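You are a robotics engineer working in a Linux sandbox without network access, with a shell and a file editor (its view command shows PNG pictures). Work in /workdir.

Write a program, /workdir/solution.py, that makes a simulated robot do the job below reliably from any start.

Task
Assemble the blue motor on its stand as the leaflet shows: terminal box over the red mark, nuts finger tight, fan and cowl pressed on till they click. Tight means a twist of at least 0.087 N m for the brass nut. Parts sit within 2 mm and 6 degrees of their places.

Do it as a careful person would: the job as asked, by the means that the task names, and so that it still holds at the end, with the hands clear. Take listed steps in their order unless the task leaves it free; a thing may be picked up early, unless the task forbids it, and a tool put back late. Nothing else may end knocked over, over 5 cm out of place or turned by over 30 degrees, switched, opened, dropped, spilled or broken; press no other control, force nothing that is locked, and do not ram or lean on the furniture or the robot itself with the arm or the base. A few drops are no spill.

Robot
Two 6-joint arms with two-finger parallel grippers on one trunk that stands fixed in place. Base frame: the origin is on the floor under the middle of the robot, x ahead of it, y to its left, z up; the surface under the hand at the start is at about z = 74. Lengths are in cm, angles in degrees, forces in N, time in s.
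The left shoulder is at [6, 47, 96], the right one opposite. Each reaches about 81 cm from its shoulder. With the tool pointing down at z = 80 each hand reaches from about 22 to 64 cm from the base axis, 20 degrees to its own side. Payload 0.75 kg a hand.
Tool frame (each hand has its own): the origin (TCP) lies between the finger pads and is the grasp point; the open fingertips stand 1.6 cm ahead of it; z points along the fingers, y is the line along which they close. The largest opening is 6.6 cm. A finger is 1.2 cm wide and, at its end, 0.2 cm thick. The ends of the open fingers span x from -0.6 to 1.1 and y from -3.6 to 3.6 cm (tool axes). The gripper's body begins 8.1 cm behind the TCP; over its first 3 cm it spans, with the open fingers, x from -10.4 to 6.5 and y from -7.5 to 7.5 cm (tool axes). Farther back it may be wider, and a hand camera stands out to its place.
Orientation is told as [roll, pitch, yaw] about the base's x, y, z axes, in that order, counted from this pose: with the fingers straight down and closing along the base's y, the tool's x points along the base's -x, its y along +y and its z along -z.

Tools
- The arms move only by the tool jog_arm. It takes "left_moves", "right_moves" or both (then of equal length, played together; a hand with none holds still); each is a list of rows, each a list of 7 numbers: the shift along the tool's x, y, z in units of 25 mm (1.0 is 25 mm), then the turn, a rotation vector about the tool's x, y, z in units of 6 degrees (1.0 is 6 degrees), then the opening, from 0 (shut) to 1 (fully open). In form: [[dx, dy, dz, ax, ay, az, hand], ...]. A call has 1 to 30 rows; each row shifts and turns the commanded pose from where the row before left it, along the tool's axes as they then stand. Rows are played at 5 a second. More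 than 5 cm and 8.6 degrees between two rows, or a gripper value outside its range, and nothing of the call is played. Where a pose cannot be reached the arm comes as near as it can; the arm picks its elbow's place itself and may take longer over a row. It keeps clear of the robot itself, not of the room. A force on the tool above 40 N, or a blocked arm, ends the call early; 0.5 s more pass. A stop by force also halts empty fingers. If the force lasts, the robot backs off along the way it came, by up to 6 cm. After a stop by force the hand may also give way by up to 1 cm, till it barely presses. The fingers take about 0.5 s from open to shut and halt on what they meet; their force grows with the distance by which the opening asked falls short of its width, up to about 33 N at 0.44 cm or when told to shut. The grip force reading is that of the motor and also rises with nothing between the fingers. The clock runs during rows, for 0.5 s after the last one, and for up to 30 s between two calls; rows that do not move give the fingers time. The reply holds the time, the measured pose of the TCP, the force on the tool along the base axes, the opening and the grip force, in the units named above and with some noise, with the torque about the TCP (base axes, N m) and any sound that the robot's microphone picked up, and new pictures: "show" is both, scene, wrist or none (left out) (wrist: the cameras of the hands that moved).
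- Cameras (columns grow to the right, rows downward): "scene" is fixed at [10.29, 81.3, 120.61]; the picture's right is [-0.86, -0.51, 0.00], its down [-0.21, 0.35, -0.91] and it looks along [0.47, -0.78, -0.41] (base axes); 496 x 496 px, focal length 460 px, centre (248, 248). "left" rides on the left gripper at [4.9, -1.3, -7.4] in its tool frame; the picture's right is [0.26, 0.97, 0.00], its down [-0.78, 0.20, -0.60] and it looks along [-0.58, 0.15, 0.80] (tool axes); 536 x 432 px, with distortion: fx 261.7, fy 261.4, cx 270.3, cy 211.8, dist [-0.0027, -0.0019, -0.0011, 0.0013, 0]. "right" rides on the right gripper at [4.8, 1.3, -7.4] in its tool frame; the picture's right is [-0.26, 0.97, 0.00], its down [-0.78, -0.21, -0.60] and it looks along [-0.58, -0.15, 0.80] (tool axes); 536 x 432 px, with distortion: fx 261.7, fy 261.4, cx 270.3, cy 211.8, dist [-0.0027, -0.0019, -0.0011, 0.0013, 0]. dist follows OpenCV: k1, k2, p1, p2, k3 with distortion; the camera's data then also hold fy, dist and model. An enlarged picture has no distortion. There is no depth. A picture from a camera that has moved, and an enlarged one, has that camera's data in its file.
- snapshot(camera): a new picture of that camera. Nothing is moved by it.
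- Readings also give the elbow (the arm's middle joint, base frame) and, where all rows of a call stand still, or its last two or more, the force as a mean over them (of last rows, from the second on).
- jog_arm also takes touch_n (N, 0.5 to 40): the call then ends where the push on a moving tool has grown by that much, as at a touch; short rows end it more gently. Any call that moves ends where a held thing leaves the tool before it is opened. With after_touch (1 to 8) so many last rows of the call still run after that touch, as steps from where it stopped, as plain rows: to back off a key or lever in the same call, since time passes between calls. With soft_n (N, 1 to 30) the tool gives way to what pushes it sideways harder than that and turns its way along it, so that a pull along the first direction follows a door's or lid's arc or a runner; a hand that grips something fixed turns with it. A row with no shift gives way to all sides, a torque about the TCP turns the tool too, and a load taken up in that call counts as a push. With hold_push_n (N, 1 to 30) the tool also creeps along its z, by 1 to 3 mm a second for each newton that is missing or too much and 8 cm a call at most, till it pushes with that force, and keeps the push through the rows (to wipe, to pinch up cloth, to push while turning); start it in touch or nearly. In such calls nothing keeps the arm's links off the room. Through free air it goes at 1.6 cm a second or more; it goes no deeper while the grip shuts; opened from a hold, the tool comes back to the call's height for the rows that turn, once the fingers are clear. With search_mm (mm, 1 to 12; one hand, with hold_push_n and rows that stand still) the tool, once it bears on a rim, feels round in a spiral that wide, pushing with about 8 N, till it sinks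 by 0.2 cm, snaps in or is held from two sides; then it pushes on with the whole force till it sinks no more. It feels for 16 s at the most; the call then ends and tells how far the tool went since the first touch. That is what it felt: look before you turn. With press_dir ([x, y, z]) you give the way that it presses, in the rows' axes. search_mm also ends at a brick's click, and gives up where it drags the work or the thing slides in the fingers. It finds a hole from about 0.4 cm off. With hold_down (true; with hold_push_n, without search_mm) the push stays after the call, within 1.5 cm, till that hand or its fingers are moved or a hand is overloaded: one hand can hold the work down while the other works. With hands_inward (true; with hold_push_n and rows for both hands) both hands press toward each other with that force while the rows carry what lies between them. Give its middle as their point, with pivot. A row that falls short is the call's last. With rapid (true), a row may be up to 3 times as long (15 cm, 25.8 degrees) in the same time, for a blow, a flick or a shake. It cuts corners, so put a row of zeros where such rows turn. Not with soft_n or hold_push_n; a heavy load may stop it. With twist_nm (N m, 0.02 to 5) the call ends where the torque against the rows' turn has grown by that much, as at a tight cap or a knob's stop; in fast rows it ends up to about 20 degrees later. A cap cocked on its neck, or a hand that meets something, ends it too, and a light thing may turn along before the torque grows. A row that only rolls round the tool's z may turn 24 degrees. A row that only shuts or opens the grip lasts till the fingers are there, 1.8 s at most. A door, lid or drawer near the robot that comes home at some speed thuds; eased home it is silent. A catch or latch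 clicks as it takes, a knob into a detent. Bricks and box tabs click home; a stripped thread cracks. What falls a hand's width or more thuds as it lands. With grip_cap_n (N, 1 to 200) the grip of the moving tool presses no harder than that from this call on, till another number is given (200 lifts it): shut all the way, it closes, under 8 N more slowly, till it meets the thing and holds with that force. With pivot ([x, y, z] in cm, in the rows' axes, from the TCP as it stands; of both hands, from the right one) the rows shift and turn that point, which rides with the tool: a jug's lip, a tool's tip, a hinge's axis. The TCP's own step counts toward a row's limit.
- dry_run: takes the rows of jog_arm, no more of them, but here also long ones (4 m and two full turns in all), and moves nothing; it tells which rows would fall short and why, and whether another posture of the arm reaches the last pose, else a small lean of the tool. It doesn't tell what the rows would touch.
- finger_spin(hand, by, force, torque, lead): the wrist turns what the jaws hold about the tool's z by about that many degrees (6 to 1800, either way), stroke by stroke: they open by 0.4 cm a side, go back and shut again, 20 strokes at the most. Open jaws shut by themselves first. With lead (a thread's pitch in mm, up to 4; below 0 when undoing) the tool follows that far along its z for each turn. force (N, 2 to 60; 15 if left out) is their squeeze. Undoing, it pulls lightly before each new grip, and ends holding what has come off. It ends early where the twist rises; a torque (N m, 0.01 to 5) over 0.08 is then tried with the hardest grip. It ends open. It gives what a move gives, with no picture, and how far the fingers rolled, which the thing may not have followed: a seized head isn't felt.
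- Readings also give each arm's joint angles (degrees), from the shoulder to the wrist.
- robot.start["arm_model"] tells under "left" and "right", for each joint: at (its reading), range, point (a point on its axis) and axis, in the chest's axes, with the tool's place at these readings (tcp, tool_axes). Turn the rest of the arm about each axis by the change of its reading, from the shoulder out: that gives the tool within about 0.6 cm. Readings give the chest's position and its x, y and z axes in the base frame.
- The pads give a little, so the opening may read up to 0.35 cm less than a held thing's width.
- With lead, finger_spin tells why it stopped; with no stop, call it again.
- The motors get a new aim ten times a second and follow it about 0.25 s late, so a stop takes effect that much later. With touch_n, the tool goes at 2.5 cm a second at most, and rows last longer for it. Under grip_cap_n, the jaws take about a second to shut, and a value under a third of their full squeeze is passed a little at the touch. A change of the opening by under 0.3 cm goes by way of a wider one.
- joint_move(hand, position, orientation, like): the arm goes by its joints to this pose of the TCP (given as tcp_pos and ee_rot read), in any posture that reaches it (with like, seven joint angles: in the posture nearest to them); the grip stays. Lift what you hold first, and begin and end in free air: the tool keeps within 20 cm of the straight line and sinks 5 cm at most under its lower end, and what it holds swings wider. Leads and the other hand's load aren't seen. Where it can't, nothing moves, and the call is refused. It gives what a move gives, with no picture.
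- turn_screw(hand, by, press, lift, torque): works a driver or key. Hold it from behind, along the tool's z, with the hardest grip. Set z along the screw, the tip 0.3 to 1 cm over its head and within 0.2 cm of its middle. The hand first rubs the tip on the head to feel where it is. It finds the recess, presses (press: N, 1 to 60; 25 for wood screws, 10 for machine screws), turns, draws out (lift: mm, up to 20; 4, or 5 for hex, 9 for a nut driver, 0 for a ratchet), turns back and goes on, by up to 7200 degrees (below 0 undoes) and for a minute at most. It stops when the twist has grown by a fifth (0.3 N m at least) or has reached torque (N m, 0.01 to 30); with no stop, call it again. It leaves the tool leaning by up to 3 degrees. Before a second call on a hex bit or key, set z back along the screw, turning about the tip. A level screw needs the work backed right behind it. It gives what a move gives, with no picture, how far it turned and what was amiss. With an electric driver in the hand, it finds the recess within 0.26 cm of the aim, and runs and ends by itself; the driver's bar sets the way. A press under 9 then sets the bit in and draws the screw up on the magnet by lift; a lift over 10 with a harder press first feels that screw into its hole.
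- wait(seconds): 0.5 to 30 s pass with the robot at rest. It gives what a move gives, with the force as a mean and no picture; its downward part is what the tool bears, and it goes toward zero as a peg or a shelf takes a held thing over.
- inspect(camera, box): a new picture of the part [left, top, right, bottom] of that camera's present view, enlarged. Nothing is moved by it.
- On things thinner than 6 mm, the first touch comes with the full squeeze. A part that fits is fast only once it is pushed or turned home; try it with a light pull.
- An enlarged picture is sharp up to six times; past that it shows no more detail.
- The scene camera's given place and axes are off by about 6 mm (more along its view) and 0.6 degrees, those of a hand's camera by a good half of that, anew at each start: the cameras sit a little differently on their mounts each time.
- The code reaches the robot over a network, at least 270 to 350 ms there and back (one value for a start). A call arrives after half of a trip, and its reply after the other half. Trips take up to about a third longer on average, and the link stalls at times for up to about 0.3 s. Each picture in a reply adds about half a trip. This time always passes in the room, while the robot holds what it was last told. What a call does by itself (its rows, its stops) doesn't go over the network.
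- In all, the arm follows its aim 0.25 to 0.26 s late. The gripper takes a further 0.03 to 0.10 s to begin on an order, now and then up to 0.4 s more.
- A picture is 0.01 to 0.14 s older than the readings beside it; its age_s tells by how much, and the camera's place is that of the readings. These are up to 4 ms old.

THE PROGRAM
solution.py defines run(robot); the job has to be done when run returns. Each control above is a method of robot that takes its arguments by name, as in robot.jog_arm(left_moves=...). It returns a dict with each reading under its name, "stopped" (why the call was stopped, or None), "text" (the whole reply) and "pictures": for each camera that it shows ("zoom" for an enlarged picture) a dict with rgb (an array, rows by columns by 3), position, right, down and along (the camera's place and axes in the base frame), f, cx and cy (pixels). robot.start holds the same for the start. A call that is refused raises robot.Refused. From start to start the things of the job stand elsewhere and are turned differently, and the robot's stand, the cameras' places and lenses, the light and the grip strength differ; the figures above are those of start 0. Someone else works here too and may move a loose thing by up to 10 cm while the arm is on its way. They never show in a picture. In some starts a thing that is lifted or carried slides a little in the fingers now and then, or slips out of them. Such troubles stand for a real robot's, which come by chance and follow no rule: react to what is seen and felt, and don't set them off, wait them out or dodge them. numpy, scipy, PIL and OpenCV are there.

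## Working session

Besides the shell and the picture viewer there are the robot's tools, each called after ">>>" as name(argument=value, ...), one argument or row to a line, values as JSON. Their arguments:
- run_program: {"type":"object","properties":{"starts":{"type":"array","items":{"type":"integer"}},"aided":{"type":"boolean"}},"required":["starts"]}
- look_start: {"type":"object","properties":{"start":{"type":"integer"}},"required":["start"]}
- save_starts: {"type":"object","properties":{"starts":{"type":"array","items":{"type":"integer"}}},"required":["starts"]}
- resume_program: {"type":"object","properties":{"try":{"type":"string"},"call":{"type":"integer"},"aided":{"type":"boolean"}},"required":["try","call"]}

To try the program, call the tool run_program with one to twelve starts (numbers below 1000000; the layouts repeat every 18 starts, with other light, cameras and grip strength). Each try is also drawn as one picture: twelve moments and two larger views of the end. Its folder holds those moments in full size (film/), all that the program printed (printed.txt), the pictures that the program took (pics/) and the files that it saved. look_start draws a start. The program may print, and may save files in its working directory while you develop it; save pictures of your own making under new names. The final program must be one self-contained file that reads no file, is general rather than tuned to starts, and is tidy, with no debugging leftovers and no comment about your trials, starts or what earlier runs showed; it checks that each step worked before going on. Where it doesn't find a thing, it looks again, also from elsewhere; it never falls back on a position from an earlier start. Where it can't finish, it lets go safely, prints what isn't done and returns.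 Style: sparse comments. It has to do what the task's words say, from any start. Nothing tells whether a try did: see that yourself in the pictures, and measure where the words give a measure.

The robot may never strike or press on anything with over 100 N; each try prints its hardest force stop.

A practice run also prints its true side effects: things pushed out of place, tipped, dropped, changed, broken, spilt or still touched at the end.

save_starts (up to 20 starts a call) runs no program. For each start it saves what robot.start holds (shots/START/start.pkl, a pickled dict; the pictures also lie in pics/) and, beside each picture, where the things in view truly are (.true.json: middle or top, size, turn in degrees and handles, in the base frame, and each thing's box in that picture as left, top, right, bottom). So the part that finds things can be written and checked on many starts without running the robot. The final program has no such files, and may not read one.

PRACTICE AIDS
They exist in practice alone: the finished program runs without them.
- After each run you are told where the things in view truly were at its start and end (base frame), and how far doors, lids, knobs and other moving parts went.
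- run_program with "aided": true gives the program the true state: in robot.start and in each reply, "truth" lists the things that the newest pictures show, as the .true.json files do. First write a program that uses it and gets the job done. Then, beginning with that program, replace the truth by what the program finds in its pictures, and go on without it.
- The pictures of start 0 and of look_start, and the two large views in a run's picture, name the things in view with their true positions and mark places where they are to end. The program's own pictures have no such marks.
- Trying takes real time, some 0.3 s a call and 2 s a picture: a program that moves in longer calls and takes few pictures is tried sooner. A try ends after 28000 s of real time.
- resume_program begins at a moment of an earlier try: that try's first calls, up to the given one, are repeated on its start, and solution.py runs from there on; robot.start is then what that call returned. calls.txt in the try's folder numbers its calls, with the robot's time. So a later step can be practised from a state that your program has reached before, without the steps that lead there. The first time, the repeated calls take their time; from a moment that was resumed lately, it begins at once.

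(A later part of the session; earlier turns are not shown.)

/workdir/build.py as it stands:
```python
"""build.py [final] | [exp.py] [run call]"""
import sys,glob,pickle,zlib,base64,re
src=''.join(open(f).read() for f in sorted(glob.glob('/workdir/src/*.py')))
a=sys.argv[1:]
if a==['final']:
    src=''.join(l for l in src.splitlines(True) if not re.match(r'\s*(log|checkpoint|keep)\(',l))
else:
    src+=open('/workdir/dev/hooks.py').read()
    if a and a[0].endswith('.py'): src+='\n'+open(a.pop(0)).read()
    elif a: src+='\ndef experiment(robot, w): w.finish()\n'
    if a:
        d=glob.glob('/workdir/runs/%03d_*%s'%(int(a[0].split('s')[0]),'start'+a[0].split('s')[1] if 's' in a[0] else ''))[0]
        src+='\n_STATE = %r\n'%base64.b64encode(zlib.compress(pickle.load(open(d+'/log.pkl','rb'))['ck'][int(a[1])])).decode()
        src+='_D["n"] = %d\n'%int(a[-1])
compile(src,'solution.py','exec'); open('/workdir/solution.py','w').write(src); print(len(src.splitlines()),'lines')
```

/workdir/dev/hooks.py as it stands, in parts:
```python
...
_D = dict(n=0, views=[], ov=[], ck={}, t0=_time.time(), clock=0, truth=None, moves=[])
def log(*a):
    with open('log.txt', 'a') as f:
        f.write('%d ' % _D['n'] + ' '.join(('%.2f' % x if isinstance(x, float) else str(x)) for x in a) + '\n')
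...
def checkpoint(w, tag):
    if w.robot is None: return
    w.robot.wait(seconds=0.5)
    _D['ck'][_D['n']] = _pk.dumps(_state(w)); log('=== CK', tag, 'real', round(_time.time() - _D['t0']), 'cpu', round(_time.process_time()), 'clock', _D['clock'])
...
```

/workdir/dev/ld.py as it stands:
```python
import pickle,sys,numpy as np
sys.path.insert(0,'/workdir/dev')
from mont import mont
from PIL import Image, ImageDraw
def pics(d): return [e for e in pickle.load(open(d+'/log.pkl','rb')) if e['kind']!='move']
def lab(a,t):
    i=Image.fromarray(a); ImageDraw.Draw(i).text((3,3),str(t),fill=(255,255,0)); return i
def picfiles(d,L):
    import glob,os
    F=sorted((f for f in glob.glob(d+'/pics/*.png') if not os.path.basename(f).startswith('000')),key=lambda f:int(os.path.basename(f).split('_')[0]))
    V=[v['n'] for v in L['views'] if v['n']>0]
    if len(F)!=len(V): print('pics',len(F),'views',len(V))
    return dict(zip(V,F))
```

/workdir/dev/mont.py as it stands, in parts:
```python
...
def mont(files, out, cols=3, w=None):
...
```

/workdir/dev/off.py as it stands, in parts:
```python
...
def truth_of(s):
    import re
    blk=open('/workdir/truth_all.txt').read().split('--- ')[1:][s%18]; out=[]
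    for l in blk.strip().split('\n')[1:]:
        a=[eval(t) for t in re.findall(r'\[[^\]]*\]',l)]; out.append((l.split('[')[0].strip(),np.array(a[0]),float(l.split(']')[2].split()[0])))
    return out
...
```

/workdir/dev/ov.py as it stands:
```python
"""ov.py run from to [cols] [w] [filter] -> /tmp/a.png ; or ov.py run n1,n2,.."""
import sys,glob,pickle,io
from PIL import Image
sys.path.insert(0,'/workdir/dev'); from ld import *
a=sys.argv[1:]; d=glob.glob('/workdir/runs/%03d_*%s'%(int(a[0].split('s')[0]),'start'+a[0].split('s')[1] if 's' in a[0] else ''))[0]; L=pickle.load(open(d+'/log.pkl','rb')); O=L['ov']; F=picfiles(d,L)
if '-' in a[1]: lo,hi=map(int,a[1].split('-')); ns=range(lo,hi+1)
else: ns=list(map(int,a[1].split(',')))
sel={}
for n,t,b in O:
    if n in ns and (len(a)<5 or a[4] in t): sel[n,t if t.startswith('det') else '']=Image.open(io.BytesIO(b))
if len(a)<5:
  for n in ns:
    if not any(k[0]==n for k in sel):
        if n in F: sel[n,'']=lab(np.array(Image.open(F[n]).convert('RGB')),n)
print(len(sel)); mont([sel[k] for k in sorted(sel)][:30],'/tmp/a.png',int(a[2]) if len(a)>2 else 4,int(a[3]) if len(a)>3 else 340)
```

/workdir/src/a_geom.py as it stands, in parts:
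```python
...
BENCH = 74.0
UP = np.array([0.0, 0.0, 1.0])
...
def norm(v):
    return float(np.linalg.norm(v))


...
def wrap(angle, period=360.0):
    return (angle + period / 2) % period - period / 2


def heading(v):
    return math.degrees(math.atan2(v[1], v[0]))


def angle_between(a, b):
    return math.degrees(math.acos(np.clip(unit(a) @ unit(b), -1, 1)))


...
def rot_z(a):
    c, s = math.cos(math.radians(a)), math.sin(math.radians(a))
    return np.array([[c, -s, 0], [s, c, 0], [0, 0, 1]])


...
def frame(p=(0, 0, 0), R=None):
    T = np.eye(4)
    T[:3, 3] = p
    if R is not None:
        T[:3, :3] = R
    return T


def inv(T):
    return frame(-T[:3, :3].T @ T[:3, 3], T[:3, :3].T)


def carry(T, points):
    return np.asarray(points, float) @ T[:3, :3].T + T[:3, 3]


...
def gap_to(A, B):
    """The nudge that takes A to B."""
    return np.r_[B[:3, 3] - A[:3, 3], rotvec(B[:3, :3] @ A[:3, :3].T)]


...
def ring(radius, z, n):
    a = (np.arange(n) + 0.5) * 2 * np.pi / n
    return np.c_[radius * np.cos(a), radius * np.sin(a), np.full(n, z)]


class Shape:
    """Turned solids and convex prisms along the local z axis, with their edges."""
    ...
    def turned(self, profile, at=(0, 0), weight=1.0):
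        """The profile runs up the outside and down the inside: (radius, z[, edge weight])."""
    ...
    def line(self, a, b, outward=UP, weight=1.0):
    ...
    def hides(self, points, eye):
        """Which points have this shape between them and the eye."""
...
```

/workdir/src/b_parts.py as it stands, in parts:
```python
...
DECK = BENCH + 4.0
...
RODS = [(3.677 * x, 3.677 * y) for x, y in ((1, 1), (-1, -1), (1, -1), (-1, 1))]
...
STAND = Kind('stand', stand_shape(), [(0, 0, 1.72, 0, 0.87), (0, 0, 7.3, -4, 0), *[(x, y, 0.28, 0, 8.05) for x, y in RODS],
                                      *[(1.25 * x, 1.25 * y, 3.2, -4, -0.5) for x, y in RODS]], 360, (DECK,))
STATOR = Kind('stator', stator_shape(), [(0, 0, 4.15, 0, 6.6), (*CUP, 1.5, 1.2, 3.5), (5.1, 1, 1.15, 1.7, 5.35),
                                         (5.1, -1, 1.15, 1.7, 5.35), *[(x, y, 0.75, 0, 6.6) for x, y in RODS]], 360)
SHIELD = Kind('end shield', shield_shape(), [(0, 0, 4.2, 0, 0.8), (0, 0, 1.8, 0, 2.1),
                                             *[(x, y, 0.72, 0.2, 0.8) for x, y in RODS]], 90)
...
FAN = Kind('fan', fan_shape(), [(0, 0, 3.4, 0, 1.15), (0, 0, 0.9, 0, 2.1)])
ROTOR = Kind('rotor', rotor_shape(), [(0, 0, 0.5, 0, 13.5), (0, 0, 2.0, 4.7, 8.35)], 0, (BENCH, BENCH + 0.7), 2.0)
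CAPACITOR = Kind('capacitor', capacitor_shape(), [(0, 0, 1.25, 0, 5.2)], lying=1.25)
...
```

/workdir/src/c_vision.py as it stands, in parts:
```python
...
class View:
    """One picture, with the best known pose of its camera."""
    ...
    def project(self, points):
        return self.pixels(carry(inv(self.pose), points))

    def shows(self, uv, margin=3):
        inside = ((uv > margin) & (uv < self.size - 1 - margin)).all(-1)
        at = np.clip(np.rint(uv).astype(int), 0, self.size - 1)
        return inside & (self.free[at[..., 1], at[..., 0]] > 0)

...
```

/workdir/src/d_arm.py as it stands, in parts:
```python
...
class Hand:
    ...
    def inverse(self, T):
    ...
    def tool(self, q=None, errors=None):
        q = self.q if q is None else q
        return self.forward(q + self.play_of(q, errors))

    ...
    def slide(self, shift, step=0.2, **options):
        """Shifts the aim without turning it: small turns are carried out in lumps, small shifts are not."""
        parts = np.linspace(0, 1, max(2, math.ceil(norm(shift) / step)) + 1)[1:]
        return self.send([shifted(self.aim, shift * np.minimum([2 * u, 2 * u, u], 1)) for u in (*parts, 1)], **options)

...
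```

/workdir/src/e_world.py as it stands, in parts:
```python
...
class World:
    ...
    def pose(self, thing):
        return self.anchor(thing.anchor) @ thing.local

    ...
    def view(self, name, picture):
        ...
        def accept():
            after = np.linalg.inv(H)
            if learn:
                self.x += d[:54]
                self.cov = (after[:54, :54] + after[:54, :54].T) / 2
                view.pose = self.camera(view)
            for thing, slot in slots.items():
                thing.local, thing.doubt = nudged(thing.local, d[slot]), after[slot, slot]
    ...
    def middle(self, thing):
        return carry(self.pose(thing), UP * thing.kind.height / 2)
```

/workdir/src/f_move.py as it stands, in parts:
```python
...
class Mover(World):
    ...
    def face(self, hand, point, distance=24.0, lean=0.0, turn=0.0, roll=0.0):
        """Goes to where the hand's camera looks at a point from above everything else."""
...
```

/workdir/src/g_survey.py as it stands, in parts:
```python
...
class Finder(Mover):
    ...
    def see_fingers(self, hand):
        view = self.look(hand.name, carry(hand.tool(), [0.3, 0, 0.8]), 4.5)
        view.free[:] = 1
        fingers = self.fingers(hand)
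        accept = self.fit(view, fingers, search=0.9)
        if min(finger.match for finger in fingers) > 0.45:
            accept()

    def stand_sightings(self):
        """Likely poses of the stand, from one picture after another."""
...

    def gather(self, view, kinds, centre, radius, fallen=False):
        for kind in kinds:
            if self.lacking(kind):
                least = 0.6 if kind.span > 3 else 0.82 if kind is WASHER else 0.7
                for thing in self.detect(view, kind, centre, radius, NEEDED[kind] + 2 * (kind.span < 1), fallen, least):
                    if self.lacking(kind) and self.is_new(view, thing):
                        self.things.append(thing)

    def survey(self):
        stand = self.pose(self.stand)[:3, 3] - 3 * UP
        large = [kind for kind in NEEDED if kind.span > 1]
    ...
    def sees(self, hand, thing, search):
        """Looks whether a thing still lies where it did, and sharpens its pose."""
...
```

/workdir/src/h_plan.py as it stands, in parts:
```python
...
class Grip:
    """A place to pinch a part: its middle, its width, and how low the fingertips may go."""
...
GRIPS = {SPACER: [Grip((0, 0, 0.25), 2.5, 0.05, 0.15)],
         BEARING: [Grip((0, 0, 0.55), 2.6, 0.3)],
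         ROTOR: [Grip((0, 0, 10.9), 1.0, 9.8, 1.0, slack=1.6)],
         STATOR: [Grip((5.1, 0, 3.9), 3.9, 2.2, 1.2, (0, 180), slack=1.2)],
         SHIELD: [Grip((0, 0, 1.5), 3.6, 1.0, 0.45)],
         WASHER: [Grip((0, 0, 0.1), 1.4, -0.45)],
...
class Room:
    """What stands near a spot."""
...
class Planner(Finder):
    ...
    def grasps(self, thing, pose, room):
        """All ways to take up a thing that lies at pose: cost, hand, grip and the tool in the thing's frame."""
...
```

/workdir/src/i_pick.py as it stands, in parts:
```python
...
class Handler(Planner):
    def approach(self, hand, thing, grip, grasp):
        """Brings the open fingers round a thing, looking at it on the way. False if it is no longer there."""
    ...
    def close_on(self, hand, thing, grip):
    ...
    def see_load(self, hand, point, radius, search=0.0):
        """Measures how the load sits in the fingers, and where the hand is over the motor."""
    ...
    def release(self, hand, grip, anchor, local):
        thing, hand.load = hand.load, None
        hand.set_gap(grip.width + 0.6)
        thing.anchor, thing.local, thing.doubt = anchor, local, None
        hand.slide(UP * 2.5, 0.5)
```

```bash
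cd /workdir && cut -c1-200 runs/023_start4/log.txt; python dev/ov.py 23 1-400 5 300
```

```text
107 plan 0.16 left 0.00
111 sees rotor 0.78 0.63 1.00
111   fit left rotor 0.78/1.00 d [ 0.09  0.   -0.08 -0.01 -0.09 -0.02]
113 sees rotor 0.80 0.66 1.00
113   fit left rotor 0.80/1.00 d [ 0.01 -0.08 -0.07 -0.06 -0.05  0.02]
113    off [-0.07 -0.17 -4.72] 3.40
114    off [ 0.13  0.02 -2.  ] 3.00
115    off [ 0.07  0.06 -0.87] 2.50
116    off [-0.01  0.04 -0.42] 3.00
117    off [-0.03  0.08 -0.03] 1.70
118 gap 0.94 for 1.00
120   fit left rotor 0.85/0.59 stand 0.83/0.20 d [-0.02  0.01 -0.04  0.16  0.38  0.01]
120 take True [0.06 0.01 0.03 0.08 0.42 0.03] [ 1.  -0.4 -8.7] [([45.6, 30.3, 82.6], 1, -137.0, [75.9, 89.4])]
121 === CK taken real 80 cpu 1 clock 229.60
121 bring 0.09 165
123   fit left rotor 0.84/0.56 stand 0.87/0.40 bearin 0.51/0.20 d [-0.03  0.06  0.03  0.19 -0.11 -0.03]
123 tilt [-0.22  0.21  1.5   0.69  0.33 -0.13]
123    off [ 0.31 -0.01 -0.6 ] -1.00
124    off [0.45 0.01 0.1 ] -2.60
125    off [-0.09 -0.02  0.2 ] -4.94
126   fit left rotor 0.83/0.56 stand 0.85/0.41 bearin 0.70/0.32 d [-0.01 -0.    0.02 -0.06 -0.03  0.01]
126 tilt [ 0.05 -0.04  0.73  0.89  0.6  -0.11]
126    off [-0.06 -0.01 -0.48] -4.94
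127    off [-0.16 -0.   -0.46] -1.60
128    off [-0.16  0.02 -0.12] -0.50
129    off [ 0.09 -0.01  0.19] -1.80
130    off [ 0.11 -0.01  0.22] -1.43
131    off [0.11 0.01 0.24] -2.64
132    off [0.11 0.01 0.24] -3.99
133    off [-0.13  0.    0.2 ] -4.69
134    off [-0.14 -0.    0.2 ] -3.54
136 === CK hover real 103 cpu 1 clock 254.20
136    sink 0.34 [ 2.49 -1.88 -1.84] [ 0.11 -0.09]
137    sink -0.25 [ 5.9 -5.  -2.4] [-0.07  0.09]
137    sink 4.55 [ 5.9 -5.  -2.4] [44.01 13.3 ]
138    sink 4.31 [ 4.  -3.8 -0.9] [44.01 13.27]
139    sink 4.11 [ 3.3 -2.4 -0.9] [44.04 13.23]
140    sink 3.74 [ 1.4 -1.5 -0.4] [44.03 13.2 ]
141    sink 3.48 [ 0.5 -0.7 -0.1] [44.03 13.21]
142    sink 3.16 [ 1.  -1.2 -1.3] [44.02 13.23]
143    sink 2.76 [ 0.7 -0.6 -0.5] [44.09 13.21]
144    sink 2.33 [ 1.2 -0.1  0.2] [44.03 13.23]
145    sink 2.00 [ 0.4 -0.3 -1.2] [44.02 13.24]
146    sink 1.54 [ 1.1 -0.2 -0.1] [43.99 13.25]
147    sink 1.16 [ 0.5 -0.9 -1. ] [44.   13.25]
148    sink 0.71 [ 0.1  0.  -1. ] [43.98 13.26]
149    sink 0.49 [ 1.  -0.6  5.1] [44.02 13.22]
150    sink 0.47 [ 3.2 -2.2  8.4] [44.14 13.09]
151   fit left rotor 0.77/0.59 stand 0.86/0.59 d [-0.    0.   -0.01  0.02  0.15 -0.02]
151 thread True [ 0.03 -0.06 -0.03  0.36  0.14 -0.27] [([44.6, 12.9, 81.5], 1, -152.0, [74.7, 88.3])]
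152 === CK down real 135 cpu 2 clock 279.10
155   fit left rotor 0.80/0.86 stand 0.84/0.67 d [ 0.02 -0.08 -0.15  0.24  0.63  0.02]
155 placed [-0.01  0.06 -0.16 -0.24 -0.63 -0.  ] [([44.6, 12.9, 81.5], 0, -152.0, [74.7, 88.2])]
156 === CK placed real 139 cpu 2 clock 284.90
156 Traceback (most recent call last):
  File "solution.py", line 1430, in run
    experiment(r, w)
    ~~~~~~~~~~^^^^^^
  File "solution.py", line 1455, in experiment
    step(w, Seat(STATOR, 0.05, 8.0))
    ~~~~^^^^^^^^^^^^^^^^^^^^^^^^^^^^
  File "solution.py", line 1443, in step
    cost, h, grip, grasp = w.direct_grasp(thing, w.pose(thing), seat); log('plan', cost, h.name, angle_between(grasp[:3, 2], -UP))
    ^^^^^^^^^^^^^^^^^^^^
ValueError: not enough values to unpack (expected 4, got 1)

156 END real 140 cpu 2 clock 284.90
7
```

View /tmp/a.png

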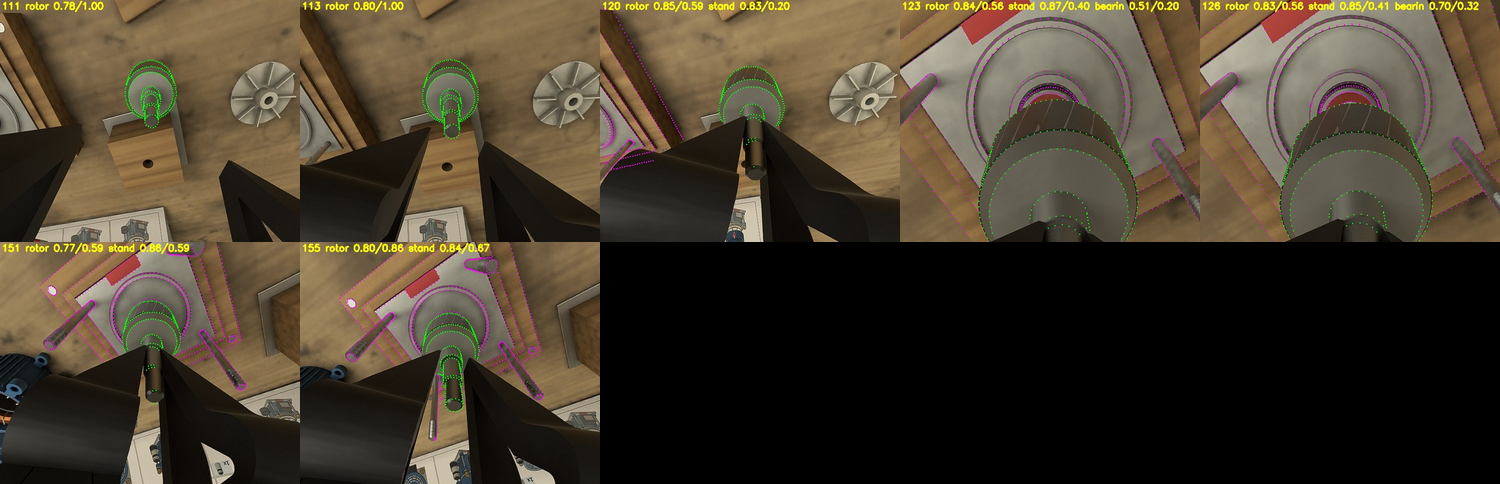

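```bash
cd /workdir && python - <<'E'
p='src/h_plan.py'; s=open(p).read()
s=s.replace("[Grip((5.1, 0, 3.9), 3.9, 2.2, 1.2, (0, 180), slack=1.2)]","[Grip(rot_z(a) @ (4.78, 0, 6.2), 2.3, 5.85, 0.3, (a + 90, a - 90)) for a in range(45, 360, 90)]")
open(p,'w').write(s)
p='src/b_parts.py'; s=open(p).read()
s=s.replace("0, (BENCH, BENCH + 0.7), 2.0)","0, (BENCH, BENCH + 0.7), 2.0, 0.3)").replace("for x, y in RODS]], 360)\nSHIELD","for x, y in RODS]], 360,\n              weight=0.5)\nSHIELD")
open(p,'w').write(s)
E
sed -i 's/^    step(w, Seat(ROTOR.*$//' dev/x4.py; python build.py dev/x4.py 23 156
```

```text
1459 lines
```

>>> resume_program(
  try="023_start4",
  call=156,
  aided=true,
)

```text
start 4: the program ran to its end; ended at 309 s after 14 calls; force stops 0; side effects: none; picture: runs/024_start4/film.png
truly, at the start (base frame, cm): rotor middle [45.7, 30.3, 80.7], turned -137.0 degrees; spacer ring middle [32.2, 43.7, 75.9], turned -78.0 degrees; ball bearing middle [33.0, 37.7, 75.4], turned -78.0 degrees; ball bearing middle [34.2, 31.8, 75.4], turned -78.0 degrees; stator middle [45.7, -6.6, 77.3], turned 56.0 degrees; end shield middle [28.5, 10.2, 75.1], turned -34.0 degrees; run capacitor middle [28.4, -4.9, 76.6], turned 180.0 degrees; tie rod washer middle [35.7, 45.6, 76.0], turned -78.0 degrees; tie rod washer middle [36.7, 40.9, 76.0], turned -78.0 degrees; tie rod washer middle [37.6, 36.2, 76.0], turned -78.0 degrees; tie rod washer middle [38.6, 31.5, 76.0], turned -78.0 degrees; cooling fan middle [51.1, 41.8, 75.0], turned -102.0 degrees; fan cowl middle [54.4, -25.3, 76.1], turned -66.0 degrees; brass nut middle [27.9, 44.0, 75.5], turned -78.0 degrees; brass nut middle [28.8, 39.3, 75.5], turned -61.0 degrees; brass nut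 middle [29.8, 34.6, 75.5], turned -44.0 degrees
truly, at the end (base frame, cm): rotor middle [44.6, 12.9, 81.5], turned -152.0 degrees; ball bearing middle [33.0, 37.7, 75.4], turned -78.0 degrees; ball bearing middle [44.6, 13.0, 78.9], turned -93.0 degrees; stator middle [44.4, -4.8, 77.3], turned 85.0 degrees; end shield middle [28.5, 10.2, 75.1], turned -34.0 degrees; run capacitor middle [28.4, -4.9, 76.6], turned 180.0 degrees; tie rod washer middle [35.7, 45.6, 76.0], turned -78.0 degrees; tie rod washer middle [36.7, 40.9, 76.0], turned -78.0 degrees; tie rod washer middle [37.6, 36.2, 76.0], turned -78.0 degrees; tie rod washer middle [38.6, 31.5, 76.0], turned -78.0 degrees; cooling fan middle [51.1, 41.8, 75.0], turned -102.0 degrees; fan cowl middle [54.4, -25.3, 76.1], turned -66.0 degrees; brass nut middle [27.9, 44.0, 75.5], turned -78.0 degrees; brass nut middle [28.8, 39.3, 75.5], turned -61.0 degrees; brass nut middle [29.8, 34.6, 75.5], turned -44.0 degrees; brass nut middle [30.7, 29.9, 75.5], turned -27.0 degrees
Traceback (most recent call last):
  File "solution.py", line 1431, in run
    experiment(r, w)
    ~~~~~~~~~~^^^^^^
  File "solution.py", line 1456, in experiment
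    step(w, Seat(STATOR, 0.05, 8.0))
    ~~~~^^^^^^^^^^^^^^^^^^^^^^^^^^^^
  File "solution.py", line 1446, in step
    turn = w.bring(h, seat, grip); checkpoint(w, 'hover')
  File "solution.py", line 1301, in bring
    self.travel(hand, hand.leaned_to_reach(self.seat_pose(seat, turn, seat.entry + 2) @ inv(thing.local)))
    ~~~~~~~~~~~^^^^^^^^^^^^^^^^^^^^^^^^^^^^^^^^^^^^^^^^^^^^^^^^^^^^^^^^^^^^^^^^^^^^^^^^^^^^^^^^^^^^^^^^^^^
  File "solution.py", line 960, in travel
    raise Trouble(f'the {hand.name} arm stopped: {why}')
<run_path>.Trouble: the left arm stopped: stopped in row 7 (left hand): the held thing left the tool; the commanded pose is now the measured one
```

```bash
cd /workdir && cut -c1-200 runs/024_start4/log.txt; python dev/ov.py 24 1-400 4 380
```

```text
156 plan 5.92 left 20.00
160 sees stator 0.75 0.92 0.67
160   fit left stator 0.75/0.67 d [-0.29  0.1   0.14  0.02  0.07 -0.16]
162 sees stator 0.77 0.81 0.74
162   fit left stator 0.77/0.74 d [-0.06 -0.05 -0.07 -0.23  0.15 -0.08]
162    off [ 0.08 -0.07 -1.64] 3.10
163    off [ 0.06 -0.03 -0.78] 2.60
164    off [ 0.01  0.   -0.38] 2.20
165    off [ 0.01 -0.02 -0.07] 2.00
166 gap 2.31 for 2.30
168   fit left stator 0.72/0.67 d [-0.2  -0.14 -0.21 -0.72  1.73  0.14]
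168 take True [-0.02 -0.21  0.25  1.6  -0.67 -0.82] [  9.1 -12.2 -13.9] [([45.2, -6.1, 77.5], 3, 57.0, [73.8, 81.2])]
169 === CK taken real 83 cpu 1 clock 306.80
169 bring 3.52 0
170   ! jog_arm stopped in row 7 (left hand): the held thing left the tool; the commanded pose is now the measured one
170 Traceback (most recent call last):
  File "solution.py", line 1431, in run
    experiment(r, w)
    ~~~~~~~~~~^^^^^^
  File "solution.py", line 1456, in experiment
    step(w, Seat(STATOR, 0.05, 8.0))
    ~~~~^^^^^^^^^^^^^^^^^^^^^^^^^^^^
  File "solution.py", line 1446, in step
    turn = w.bring(h, seat, grip); checkpoint(w, 'hover')
  File "solution.py", line 1301, in bring
    self.travel(hand, hand.leaned_to_reach(self.seat_pose(seat, turn, seat.entry + 2) @ inv(thing.local)))
    ~~~~~~~~~~~^^^^^^^^^^^^^^^^^^^^^^^^^^^^^^^^^^^^^^^^^^^^^^^^^^^^^^^^^^^^^^^^^^^^^^^^^^^^^^^^^^^^^^^^^^^
  File "solution.py", line 960, in travel
    raise Trouble(f'the {hand.name} arm stopped: {why}')
<run_path>.Trouble: the left arm stopped: stopped in row 7 (left hand): the held thing left the tool; the commanded pose is now the measured one

170 END real 85 cpu 1 clock 308.90
3
```

View /tmp/a.png

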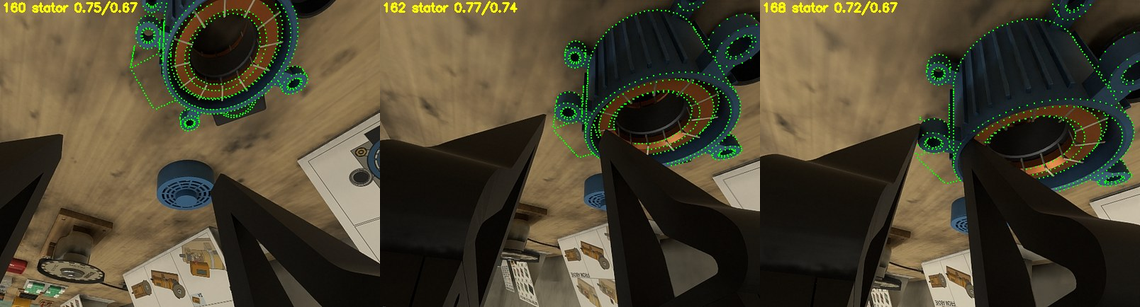

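```bash
cd /workdir && tail -3 runs/024_start4/moves.txt | cut -c1-200; cat > dev/x6.py <<'E'
def tr(name):
    return [(t['centre'], t['tilt'], t['yaw']) for t in _D['truth'] or [] if name in t['name']]
def experiment(robot, w):
    h = w.hands['left']; L0 = h.load.local.copy()
    for k in range(9):
        why = h.slide(UP * 0.5 * (1 if k < 6 else -1.5)); w.see_load(h, w.middle(h.load), 9)
        log(k, why, 'z', h.tool()[2, 3], 'gap', h.gap, h.force, h.torque, gap_to(L0, h.load.local), tr('stator'), h.inverse(h.aim) - h.q)
    log(robot.wait(seconds=1)['text'])
E
python build.py dev/x6.py 24 169
```

```text
166 l rows 3 tcp [38.86 -8.04 81.69] lag [ 0.02 -0.34 -0.39 -0.13 -0.12  0.23] q [ 56.  58.  45.  11.  58. -28.] gap 2.31 F [ 2. -3.  6.] M [ 0.29  0.23 -0.1 ] 
167 l rows 7 tcp [38.65 -7.74 82.33] lag [-0.08 -4.35 -1.64  0.04  0.42 -0.58] q [ 56.  57.  43.  11.  61. -27.] gap 2.31 F [  9. -12. -14.] M [-0.18  0.17 -0.01] 
170 l rows 22 tcp [38.64 -7.71 89.34] lag [ 0. -0.  0.  0. -0.  0.] q [ 56.  56.  33.  10.  74. -25.] gap 0.00 F [ 0. -2.  3.] M [ 0.17  0.04 -0.02] stopped in row 7 (left hand): the held thing left t
1450 lines
```

>>> resume_program(
  try="024_start4",
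  call=169,
  aided=true,
)

```text
start 4: the program ran to its end; ended at 331 s after 19 calls; force stops 0; side effects: none; picture: runs/025_start4/film.png
truly, at the start (base frame, cm): rotor middle [45.7, 30.3, 80.7], turned -137.0 degrees; spacer ring middle [32.2, 43.7, 75.9], turned -78.0 degrees; ball bearing middle [33.0, 37.7, 75.4], turned -78.0 degrees; ball bearing middle [34.2, 31.8, 75.4], turned -78.0 degrees; stator middle [45.7, -6.6, 77.3], turned 56.0 degrees; end shield middle [28.5, 10.2, 75.1], turned -34.0 degrees; run capacitor middle [28.4, -4.9, 76.6], turned 180.0 degrees; tie rod washer middle [35.7, 45.6, 76.0], turned -78.0 degrees; tie rod washer middle [36.7, 40.9, 76.0], turned -78.0 degrees; tie rod washer middle [37.6, 36.2, 76.0], turned -78.0 degrees; tie rod washer middle [38.6, 31.5, 76.0], turned -78.0 degrees; cooling fan middle [51.1, 41.8, 75.0], turned -102.0 degrees; fan cowl middle [54.4, -25.3, 76.1], turned -66.0 degrees; brass nut middle [27.9, 44.0, 75.5], turned -78.0 degrees; brass nut middle [28.8, 39.3, 75.5], turned -61.0 degrees; brass nut middle [29.8, 34.6, 75.5], turned -44.0 degrees
truly, at the end (base frame, cm): rotor middle [44.6, 12.9, 81.5], turned -152.0 degrees; ball bearing middle [33.0, 37.7, 75.4], turned -78.0 degrees; ball bearing middle [44.6, 13.0, 78.9], turned -93.0 degrees; stator middle [44.5, -5.4, 77.3], turned 78.0 degrees; end shield middle [28.5, 10.2, 75.1], turned -34.0 degrees; run capacitor middle [28.4, -4.9, 76.6], turned 180.0 degrees; tie rod washer middle [35.7, 45.6, 76.0], turned -78.0 degrees; tie rod washer middle [36.7, 40.9, 76.0], turned -78.0 degrees; tie rod washer middle [37.6, 36.2, 76.0], turned -78.0 degrees; tie rod washer middle [38.6, 31.5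, 76.0], turned -78.0 degrees; cooling fan middle [51.1, 41.8, 75.0], turned -102.0 degrees; fan cowl middle [54.4, -25.3, 76.1], turned -66.0 degrees; brass nut middle [27.9, 44.0, 75.5], turned -78.0 degrees; brass nut middle [28.8, 39.3, 75.5], turned -61.0 degrees; brass nut middle [29.8, 34.6, 75.5], turned -44.0 degrees; brass nut middle [30.7, 29.9, 75.5], turned -27.0 degrees
```

```bash
cd /workdir && grep -v "fit \|right\|chest" runs/025_start4/log.txt | cut -c1-260
```

```text
171 0 None z 82.75 gap 2.33 [  5.1  -7.2 -14.3] [-0.2   0.15  0.01] [ 0.04 -0.22  0.2   2.14  0.14 -0.37] [([45.3, -6.1, 77.7], 5, 57.0)] [ 0.26 -4.06 -2.31 -0.24  0.57  0.1 ]
173 1 None z 82.99 gap 2.34 [  6.3  -7.9 -15.1] [-0.21  0.15  0.02] [ 0.07 -0.36  0.31  3.37  0.19 -0.58] [([45.2, -6.0, 77.8], 7, 57.0)] [ 0.31 -4.16 -2.55 -0.29  0.59  0.13]
175 2 None z 83.75 gap 2.29 [ 12.2 -15.5 -12.7] [-0.14 -0.01 -0.03] [ 0.07 -0.36  0.31  3.37  0.19 -0.58] [([45.0, -5.9, 78.0], 11, 59.0)] [ 0.3  -4.11 -2.24 -0.29  0.77  0.76]
176   ! jog_arm stopped in row 4 (left hand): the held thing left the tool; the commanded pose is now the measured one
177 3 stopped in row 4 (left hand): the held thing left the tool; the commanded pose is now the measured one z 86.88 gap 0.00 [ 4.4 -6.5  1.4] [ 0.2   0.07 -0.02] [ 0.07 -0.36  0.31  3.37  0.19 -0.58] [([44.5, -5.4, 77.3], 0, 78.0)] [ 0.13  0.15 -0.28 -0.17  0
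179 4 None z 87.05 gap 0.00 [-2.   3.5 -0.9] [-0.08 -0.1   0.01] [ 0.07 -0.36  0.31  3.37  0.19 -0.58] [([44.5, -5.4, 77.3], 0, 78.0)] [ 0.06  0.05 -0.66 -0.23  0.3   0.32]
181 5 None z 87.51 gap 0.00 [-4.6  6.8 -2.8] [-0.16 -0.11  0.01] [ 0.07 -0.36  0.31  3.37  0.19 -0.58] [([44.5, -5.4, 77.3], 0, 78.0)] [ 0.07 -0.05 -0.55 -0.32  0.23  0.44]
183 6 None z 87.13 gap 0.00 [ 1.7 -2.9  0.6] [ 0.17  0.06 -0.03] [ 0.07 -0.36  0.31  3.37  0.19 -0.58] [([44.5, -5.4, 77.3], 0, 78.0)] [ 0.05  0.16 -0.26 -0.23 -0.1   0.16]
185 7 None z 86.62 gap 0.00 [ 4.9 -6.   2.1] [0.21 0.06 0.  ] [ 0.07 -0.36  0.31  3.37  0.19 -0.58] [([44.5, -5.4, 77.3], 0, 78.0)] [ 0.04  0.25 -0.04 -0.13 -0.15  0.  ]
187 8 None z 86.29 gap 0.00 [-2.9  4.9  1.1] [ 0.14  0.04 -0.01] [ 0.07 -0.36  0.31  3.37  0.19 -0.58] [([44.5, -5.4, 77.3], 0, 78.0)] [ 0.01  0.5   0.21 -0.11 -0.3   0.01]
188 clock: 331.2
left_tcp_pos: [39.27, -8.94, 86.74]
left_ee_rot: [-0.2, -23.4, -80.5]
left_force: [-3.1, 5.4, 1.3]
left_mean force: [-3.05, 4.77, 1.26]
left_wrist_torque: [0.09, -0.01, -0.04]
left_finger_gap: 0.0
left_finger_force: 25.7
left_joint angles: [56.3, 54.9, 0.0, 41.4, 10.8, 62.7, -27.4]
left_elbow: [21.51, 23.7, 108.4]
188 END real 43 cpu 2 clock 331.20
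```

```bash
cd /workdir
python - <<'E'
p='src/g_survey.py'; s=open(p).read()
s=s.replace("""                        self.things.append(thing)
""","""                        self.things.append(thing)
                        if kind is STATOR:
                            self.find_box(view, thing)
""")
s=s.replace("""    def gather(self""","""    def find_box(self, view, stator):
        \"\"\"Turns the stator's model by quarters till its box and cup lie on the two black sides; True if it did.\"\"\"
        T, drum, light = self.pose(stator), Shape(1).turned([(4.2, 0), (4.2, 6.6), (0, 6.6)]), np.full(4, np.nan)
        for side in range(4):
            spots = (ring(0.5, 3.4, 12) + [5.3, 0, 0]) @ rot_z(90 * side).T
            uv = view.project(carry(T, spots[~drum.hides(spots, carry(inv(T), view.pose[:3, 3]))]))
            uv = uv[view.shows(uv)].astype(int)
            if len(uv) > 2:
                light[side] = np.log(np.median(view.rgb[uv[:, 1], uv[:, 0]].max(1)) + 6.0)
        light = np.nan_to_num(light - (np.nanmax(light, initial=0) + np.nanmin(light, initial=9)) / 2)
        both = light + np.roll(light, -1)
        log('box', light)
        if both[0] < both.min() + 0.3:
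            return False
        stator.local = stator.local @ frame(R=rot_z(90 * np.argmin(both)))
        return True

    def gather(self""")
s=s.replace("""        accept()
        return True
""","""        accept()
        return not (thing.kind is STATOR and self.find_box(view, thing))
""")
open(p,'w').write(s)
E
cat > dev/x6.py <<'E'
def tr(name):
    return [(t['centre'], t['tilt'], t['yaw']) for t in _D['truth'] or [] if name in t['name']]
def experiment(robot, w):
    h = w.hands['right']; st = next(t for t in w.things if t.kind is STATOR)
    w.face(h, w.middle(st)); w.sees(h, st, 1); w.sees(h, st, 1); checkpoint(w, 'seen')
    for grip in (Grip((4.1, 0, 3.2), 4.0, 2.8, 0.25, (90, -90)), Grip((4.15, 0, 5.05), 3.9, 4.8, 0.25, (90, -90))):
        GRIPS[STATOR] = [grip]
        c = [g for g in w.grasps(st, w.pose(st), Room(w, w.middle(st), st)) if g[1] is h][0]; grasp = c[3]; log('lean', angle_between(grasp[:3, 2], -UP))
        assert w.approach(h, st, grip, grasp); assert w.close_on(h, st, grip); z0 = h.tool()[2, 3]; L0 = st.local.copy()
        for dz in (2, 2, 1, 1, 1, -1, -1, -1, -1, -1, -1, -1):
            why = h.slide(UP * dz); w.see_load(h, w.middle(st), 9)
            log('L', dz, why, 'z', h.tool()[2, 3] - z0, 'gap', h.gap, h.force, gap_to(L0, st.local)[3:], tr('stator'), h.inverse(h.aim) - h.q)
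            if why: return
        P = w.pose(st); w.release(h, grip, 'bench', frame([*P[:2, 3], BENCH], rot_z(heading(P[:, 0]))))
E
python build.py dev/x6.py 23 156
```

```text
1475 lines
```

>>> resume_program(
  try="023_start4",
  call=156,
  aided=true,
)

```text
start 4: the program ran to its end; ended at 411 s after 79 calls; force stops 0; side effects: none; picture: runs/026_start4/film.png
truly, at the start (base frame, cm): rotor middle [45.7, 30.3, 80.7], turned -137.0 degrees; spacer ring middle [32.2, 43.7, 75.9], turned -78.0 degrees; ball bearing middle [33.0, 37.7, 75.4], turned -78.0 degrees; ball bearing middle [34.2, 31.8, 75.4], turned -78.0 degrees; stator middle [45.7, -6.6, 77.3], turned 56.0 degrees; end shield middle [28.5, 10.2, 75.1], turned -34.0 degrees; run capacitor middle [28.4, -4.9, 76.6], turned 180.0 degrees; tie rod washer middle [35.7, 45.6, 76.0], turned -78.0 degrees; tie rod washer middle [36.7, 40.9, 76.0], turned -78.0 degrees; tie rod washer middle [37.6, 36.2, 76.0], turned -78.0 degrees; tie rod washer middle [38.6, 31.5, 76.0], turned -78.0 degrees; cooling fan middle [51.1, 41.8, 75.0], turned -102.0 degrees; fan cowl middle [54.4, -25.3, 76.1], turned -66.0 degrees; brass nut middle [27.9, 44.0, 75.5], turned -78.0 degrees; brass nut middle [28.8, 39.3, 75.5], turned -61.0 degrees; brass nut middle [29.8, 34.6, 75.5], turned -44.0 degrees
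truly, at the end (base frame, cm): rotor middle [44.6, 12.9, 81.5], turned -152.0 degrees; ball bearing middle [33.0, 37.7, 75.4], turned -78.0 degrees; ball bearing middle [44.6, 13.0, 78.9], turned -93.0 degrees; stator middle [45.6, -6.6, 77.3], turned 56.0 degrees; end shield middle [28.5, 10.2, 75.1], turned -34.0 degrees; run capacitor middle [28.4, -4.9, 76.6], turned 180.0 degrees; tie rod washer middle [35.7, 45.6, 76.0], turned -78.0 degrees; tie rod washer middle [36.7, 40.9, 76.0], turned -78.0 degrees; tie rod washer middle [37.6, 36.2, 76.0], turned -78.0 degrees; tie rod washer middle [38.6, 31.5, 76.0], turned -78.0 degrees; cooling fan middle [51.1, 41.8, 75.0], turned -102.0 degrees; fan cowl middle [54.4, -25.3, 76.1], turned -66.0 degrees; brass nut middle [27.9, 44.0, 75.5], turned -78.0 degrees; brass nut middle [28.8, 39.3, 75.5], turned -61.0 degrees; brass nut middle [29.8, 34.6, 75.5], turned -44.0 degrees; brass nut middle [30.7, 29.9, 75.5], turned -27.0 degrees
```

```bash
cd /workdir && d=$(ls -d runs/* | tail -1); echo $d; grep -v "fit \| off " $d/log.txt | cut -c1-220
```

```text
runs/026_start4
163 sees stator 0.75 0.97 1.00
163 box [ 0.29 -0.51  0.    0.51]
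164 sees stator 0.75 0.97 1.00
164 box [ 0.33 -0.5   0.    0.5 ]
165 === CK seen real 7 cpu 1 clock 300.40
165 lean 0.00
167 sees stator 0.78 0.86 0.81
167 box [-0.35 -0.68  0.68  0.  ]
169 sees stator 0.78 0.60 0.58
169 box [0. 0. 0. 0.]
174 gap 4.12 for 4.00
176 L 2 None z 0.19 gap 4.11 [-7.6 -7.4 -9.4] [ 0.41 -0.69  0.48] [([45.3, -7.0, 77.5], 1, 55.0)] [ 0.03 -2.47 -0.59  0.02  0.15  0.17]
178 L 2 None z 0.88 gap 4.11 [ -1.2  -0.3 -14.1] [ 0.29 -0.78  0.46] [([45.1, -7.2, 78.2], 2, 55.0)] [ 0.04 -3.8  -0.6   0.04  0.09  0.22]
180 L 1 None z 1.34 gap 4.11 [  3.3   2.4 -15.8] [ 0.24 -0.84  0.45] [([45.0, -7.3, 78.7], 3, 55.0)] [ 0.07 -4.3  -0.72  0.05  0.14  0.14]
182 L 1 None z 2.07 gap 4.11 [  3.4   2.8 -15.6] [ 0.28 -0.84  0.44] [([45.1, -7.2, 79.4], 3, 55.0)] [ 0.05 -4.71 -0.45  0.04 -0.    0.1 ]
184 L 1 None z 2.68 gap 4.11 [  6.1   6.2 -17.1] [ 0.28 -0.85  0.44] [([45.0, -7.2, 80.0], 4, 55.0)] [ 0.05 -5.1  -0.46  0.04  0.08  0.08]
186 L -1 None z 2.70 gap 4.11 [ 16.7  15.1 -12.9] [ 0.27 -0.83  0.44] [([45.3, -7.0, 80.0], 3, 55.0)] [ 0.05 -4.56  0.55  0.06 -0.39 -0.01]
188 L -1 None z 2.25 gap 4.11 [ 12.8  10.9 -11.8] [ 0.26 -0.84  0.44] [([45.4, -6.9, 79.5], 2, 55.0)] [ 0.06 -3.92  0.4   0.07 -0.34 -0.08]
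190 L -1 None z 1.82 gap 4.11 [ 10.6   8.9 -10.9] [ 0.24 -0.81  0.45] [([45.4, -6.9, 79.1], 1, 55.0)] [ 0.04 -3.2   0.13  0.11 -0.26 -0.07]
192 L -1 None z 1.58 gap 4.11 [ 3.9  4.1 -8.1] [ 0.22 -0.83  0.44] [([45.6, -6.8, 78.9], 1, 55.0)] [ 0.05 -2.53  0.32  0.11 -0.36 -0.03]
194 L -1 None z 1.19 gap 4.11 [ 1.8  1.9 -5.9] [ 0.26 -0.8   0.45] [([45.6, -6.7, 78.5], 0, 55.0)] [ 0.03 -1.83  0.19  0.14 -0.31 -0.01]
196 L -1 None z 0.10 gap 4.11 [-5.8 -5.2 -6.2] [ 0.23 -0.78  0.46] [([45.6, -6.8, 77.4], 0, 55.0)] [ 0.04 -1.88  0.09  0.17 -0.29  0.06]
198 L -1 None z -0.04 gap 4.11 [4.5 4.3 7. ] [ 0.13 -0.55  0.36] [([45.7, -6.6, 77.3], 0, 56.0)] [ 0.09 -1.15  0.41  0.01 -0.8   0.46]
200 lean 0.00
202 sees stator 0.79 0.89 0.79
202 box [-0.39 -0.64  0.64  0.  ]
204 sees stator 0.79 0.60 0.56
204 box [0. 0. 0. 0.]
209 gap 4.02 for 3.90
211 L 2 None z 0.37 gap 3.93 [-4. -4. -9.] [ 0.44 -0.88  0.28] [([45.4, -6.9, 77.6], 1, 55.0)] [ 0.17 -2.09 -0.67  0.29  0.33 -0.11]
213 L 2 None z 1.14 gap 3.93 [ -2.6  -2.  -12.2] [ 0.37 -1.01  0.25] [([45.2, -7.1, 78.4], 2, 55.0)] [ 0.14 -3.3  -0.76  0.3   0.34  0.01]
215 L 1 None z 2.04 gap 3.93 [  0.8   0.3 -12.9] [ 0.34 -1.07  0.26] [([45.2, -7.0, 79.3], 2, 55.0)] [ 0.12 -3.72 -0.12  0.22 -0.07  0.01]
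217 L 1 None z 2.55 gap 3.93 [  4.    3.2 -14.3] [ 0.38 -1.08  0.26] [([45.2, -7.0, 79.8], 2, 55.0)] [ 0.11 -4.07 -0.42  0.21  0.16  0.03]
219 L 1 None z 3.55 gap 3.93 [  3.1   3.7 -13.4] [ 0.37 -1.06  0.27] [([45.3, -6.9, 80.8], 2, 55.0)] [ 0.12 -4.34  0.09  0.18 -0.1  -0.02]
221 L -1 None z 3.27 gap 3.93 [ 11.8  10.8 -10.9] [ 0.32 -1.09  0.24] [([45.4, -6.8, 80.5], 2, 55.0)] [ 0.12 -3.9   0.67  0.19 -0.49 -0.09]
223 L -1 None z 2.78 gap 3.93 [10.   8.4 -9.5] [ 0.37 -1.11  0.25] [([45.4, -6.8, 80.1], 1, 55.0)] [ 0.1  -3.38  0.67  0.19 -0.55 -0.17]
225 L -1 None z 2.04 gap 3.93 [ 8.3  6.  -8.9] [ 0.37 -1.13  0.25] [([45.4, -6.8, 79.3], 1, 55.0)] [ 0.09 -2.84  0.15  0.21 -0.26 -0.19]
227 L -1 None z 1.81 gap 3.93 [ 2.3  1.7 -7.1] [ 0.34 -1.22  0.25] [([45.6, -6.6, 79.1], 1, 55.0)] [ 0.11 -2.29  0.6   0.2  -0.6  -0.13]
229 L -1 None z 1.22 gap 3.93 [ 0.3  0.1 -6.2] [ 0.34 -1.24  0.25] [([45.6, -6.6, 78.5], 1, 55.0)] [ 0.1  -1.73  0.34  0.21 -0.47 -0.15]
231 L -1 None z 0.25 gap 3.93 [ 1.2  1.  -5.4] [ 0.33 -1.08  0.25] [([45.5, -6.7, 77.5], 1, 55.0)] [ 0.11 -1.43 -0.2   0.21 -0.19 -0.07]
233 L -1 None z -0.05 gap 3.93 [-2.9 -3.5  3.6] [ 0.1  -0.41  0.15] [([45.6, -6.6, 77.3], 0, 56.0)] [ 0.25 -0.94  0.26 -0.09 -0.71  0.53]
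235 END real 90 cpu 4 clock 411.00
```

```bash
cd /workdir
cat > /tmp/h.py <<'E'
exec(open('/workdir/dev/off.py').read())
ST=[(59.5,8.2),(44.7,5.5),(49.5,12.7),(45.8,-2.8),(44.1,13.2),(50.5,6),(49.5,13),(49.8,7.8),(43.8,6.7),(45,2.3),(44.2,-7.4),(50.5,11),(49,7.2),(52.9,14),(44.3,-5.2),(49.5,8.6),(48.8,7.8),(48.9,15.6)]
ims=[];S=3
for s in range(18):
    st=pickle.load(open(f'/workdir/shots/{s}/start.pkl','rb')); v=View(st['pictures']['scene'])
    U,V=np.meshgrid(np.arange(360),np.arange(210)); P=np.dstack([80-V/S,65-U/S,0*U+74.])
    im=cv2.remap(v.rgb,v.project(P).astype(np.float32),None,cv2.INTER_LINEAR)
    for x in (20,30,40): cv2.line(im,(0,(80-x)*S),(360,(80-x)*S),(255,255,255),1)
    for n,c,yaw in truth_of(s):
        cv2.circle(im,(int((65-c[1])*S),int((80-c[0])*S)),2,(0,255,0),-1)
        if n=='stator': print(s,'stator L/R %.0f %.0f'%(norm(c[:2]-[6,47]),norm(c[:2]-[6,-47])),'stand L/R %.0f %.0f'%(norm(np.array(ST[s])-[6,47]),norm(np.array(ST[s])-[6,-47])),'box dir',wrap(yaw-90))
    ims.append(lab(im,s))
mont(ims,'/tmp/a.png',4,360)
E
python /tmp/h.py
```

```text
0 stator L/R 78 72 stand L/R 66 77 box dir 6.0
1 stator L/R 86 56 stand L/R 57 65 box dir 179.0
2 stator L/R 70 62 stand L/R 55 74 box dir 116.0
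3 stator L/R 86 50 stand L/R 64 59 box dir 137.0
4 stator L/R 67 57 stand L/R 51 71 box dir -34.0
5 stator L/R 75 63 stand L/R 61 69 box dir 116.0
6 stator L/R 81 58 stand L/R 55 74 box dir 52.0
7 stator L/R 73 55 stand L/R 59 70 box dir 101.0
8 stator L/R 79 59 stand L/R 55 66 box dir -8.0
9 stator L/R 79 48 stand L/R 59 63 box dir 127.0
10 stator L/R 91 47 stand L/R 66 55 box dir -134.0
11 stator L/R 68 70 stand L/R 57 73 box dir 85.0
12 stator L/R 89 58 stand L/R 59 69 box dir -163.0
13 stator L/R 74 65 stand L/R 57 77 box dir 164.0
14 stator L/R 86 54 stand L/R 65 57 box dir 83.0
15 stator L/R 86 58 stand L/R 58 71 box dir -169.0
16 stator L/R 77 61 stand L/R 58 70 box dir 102.0
17 stator L/R 72 65 stand L/R 53 76 box dir 146.0
```

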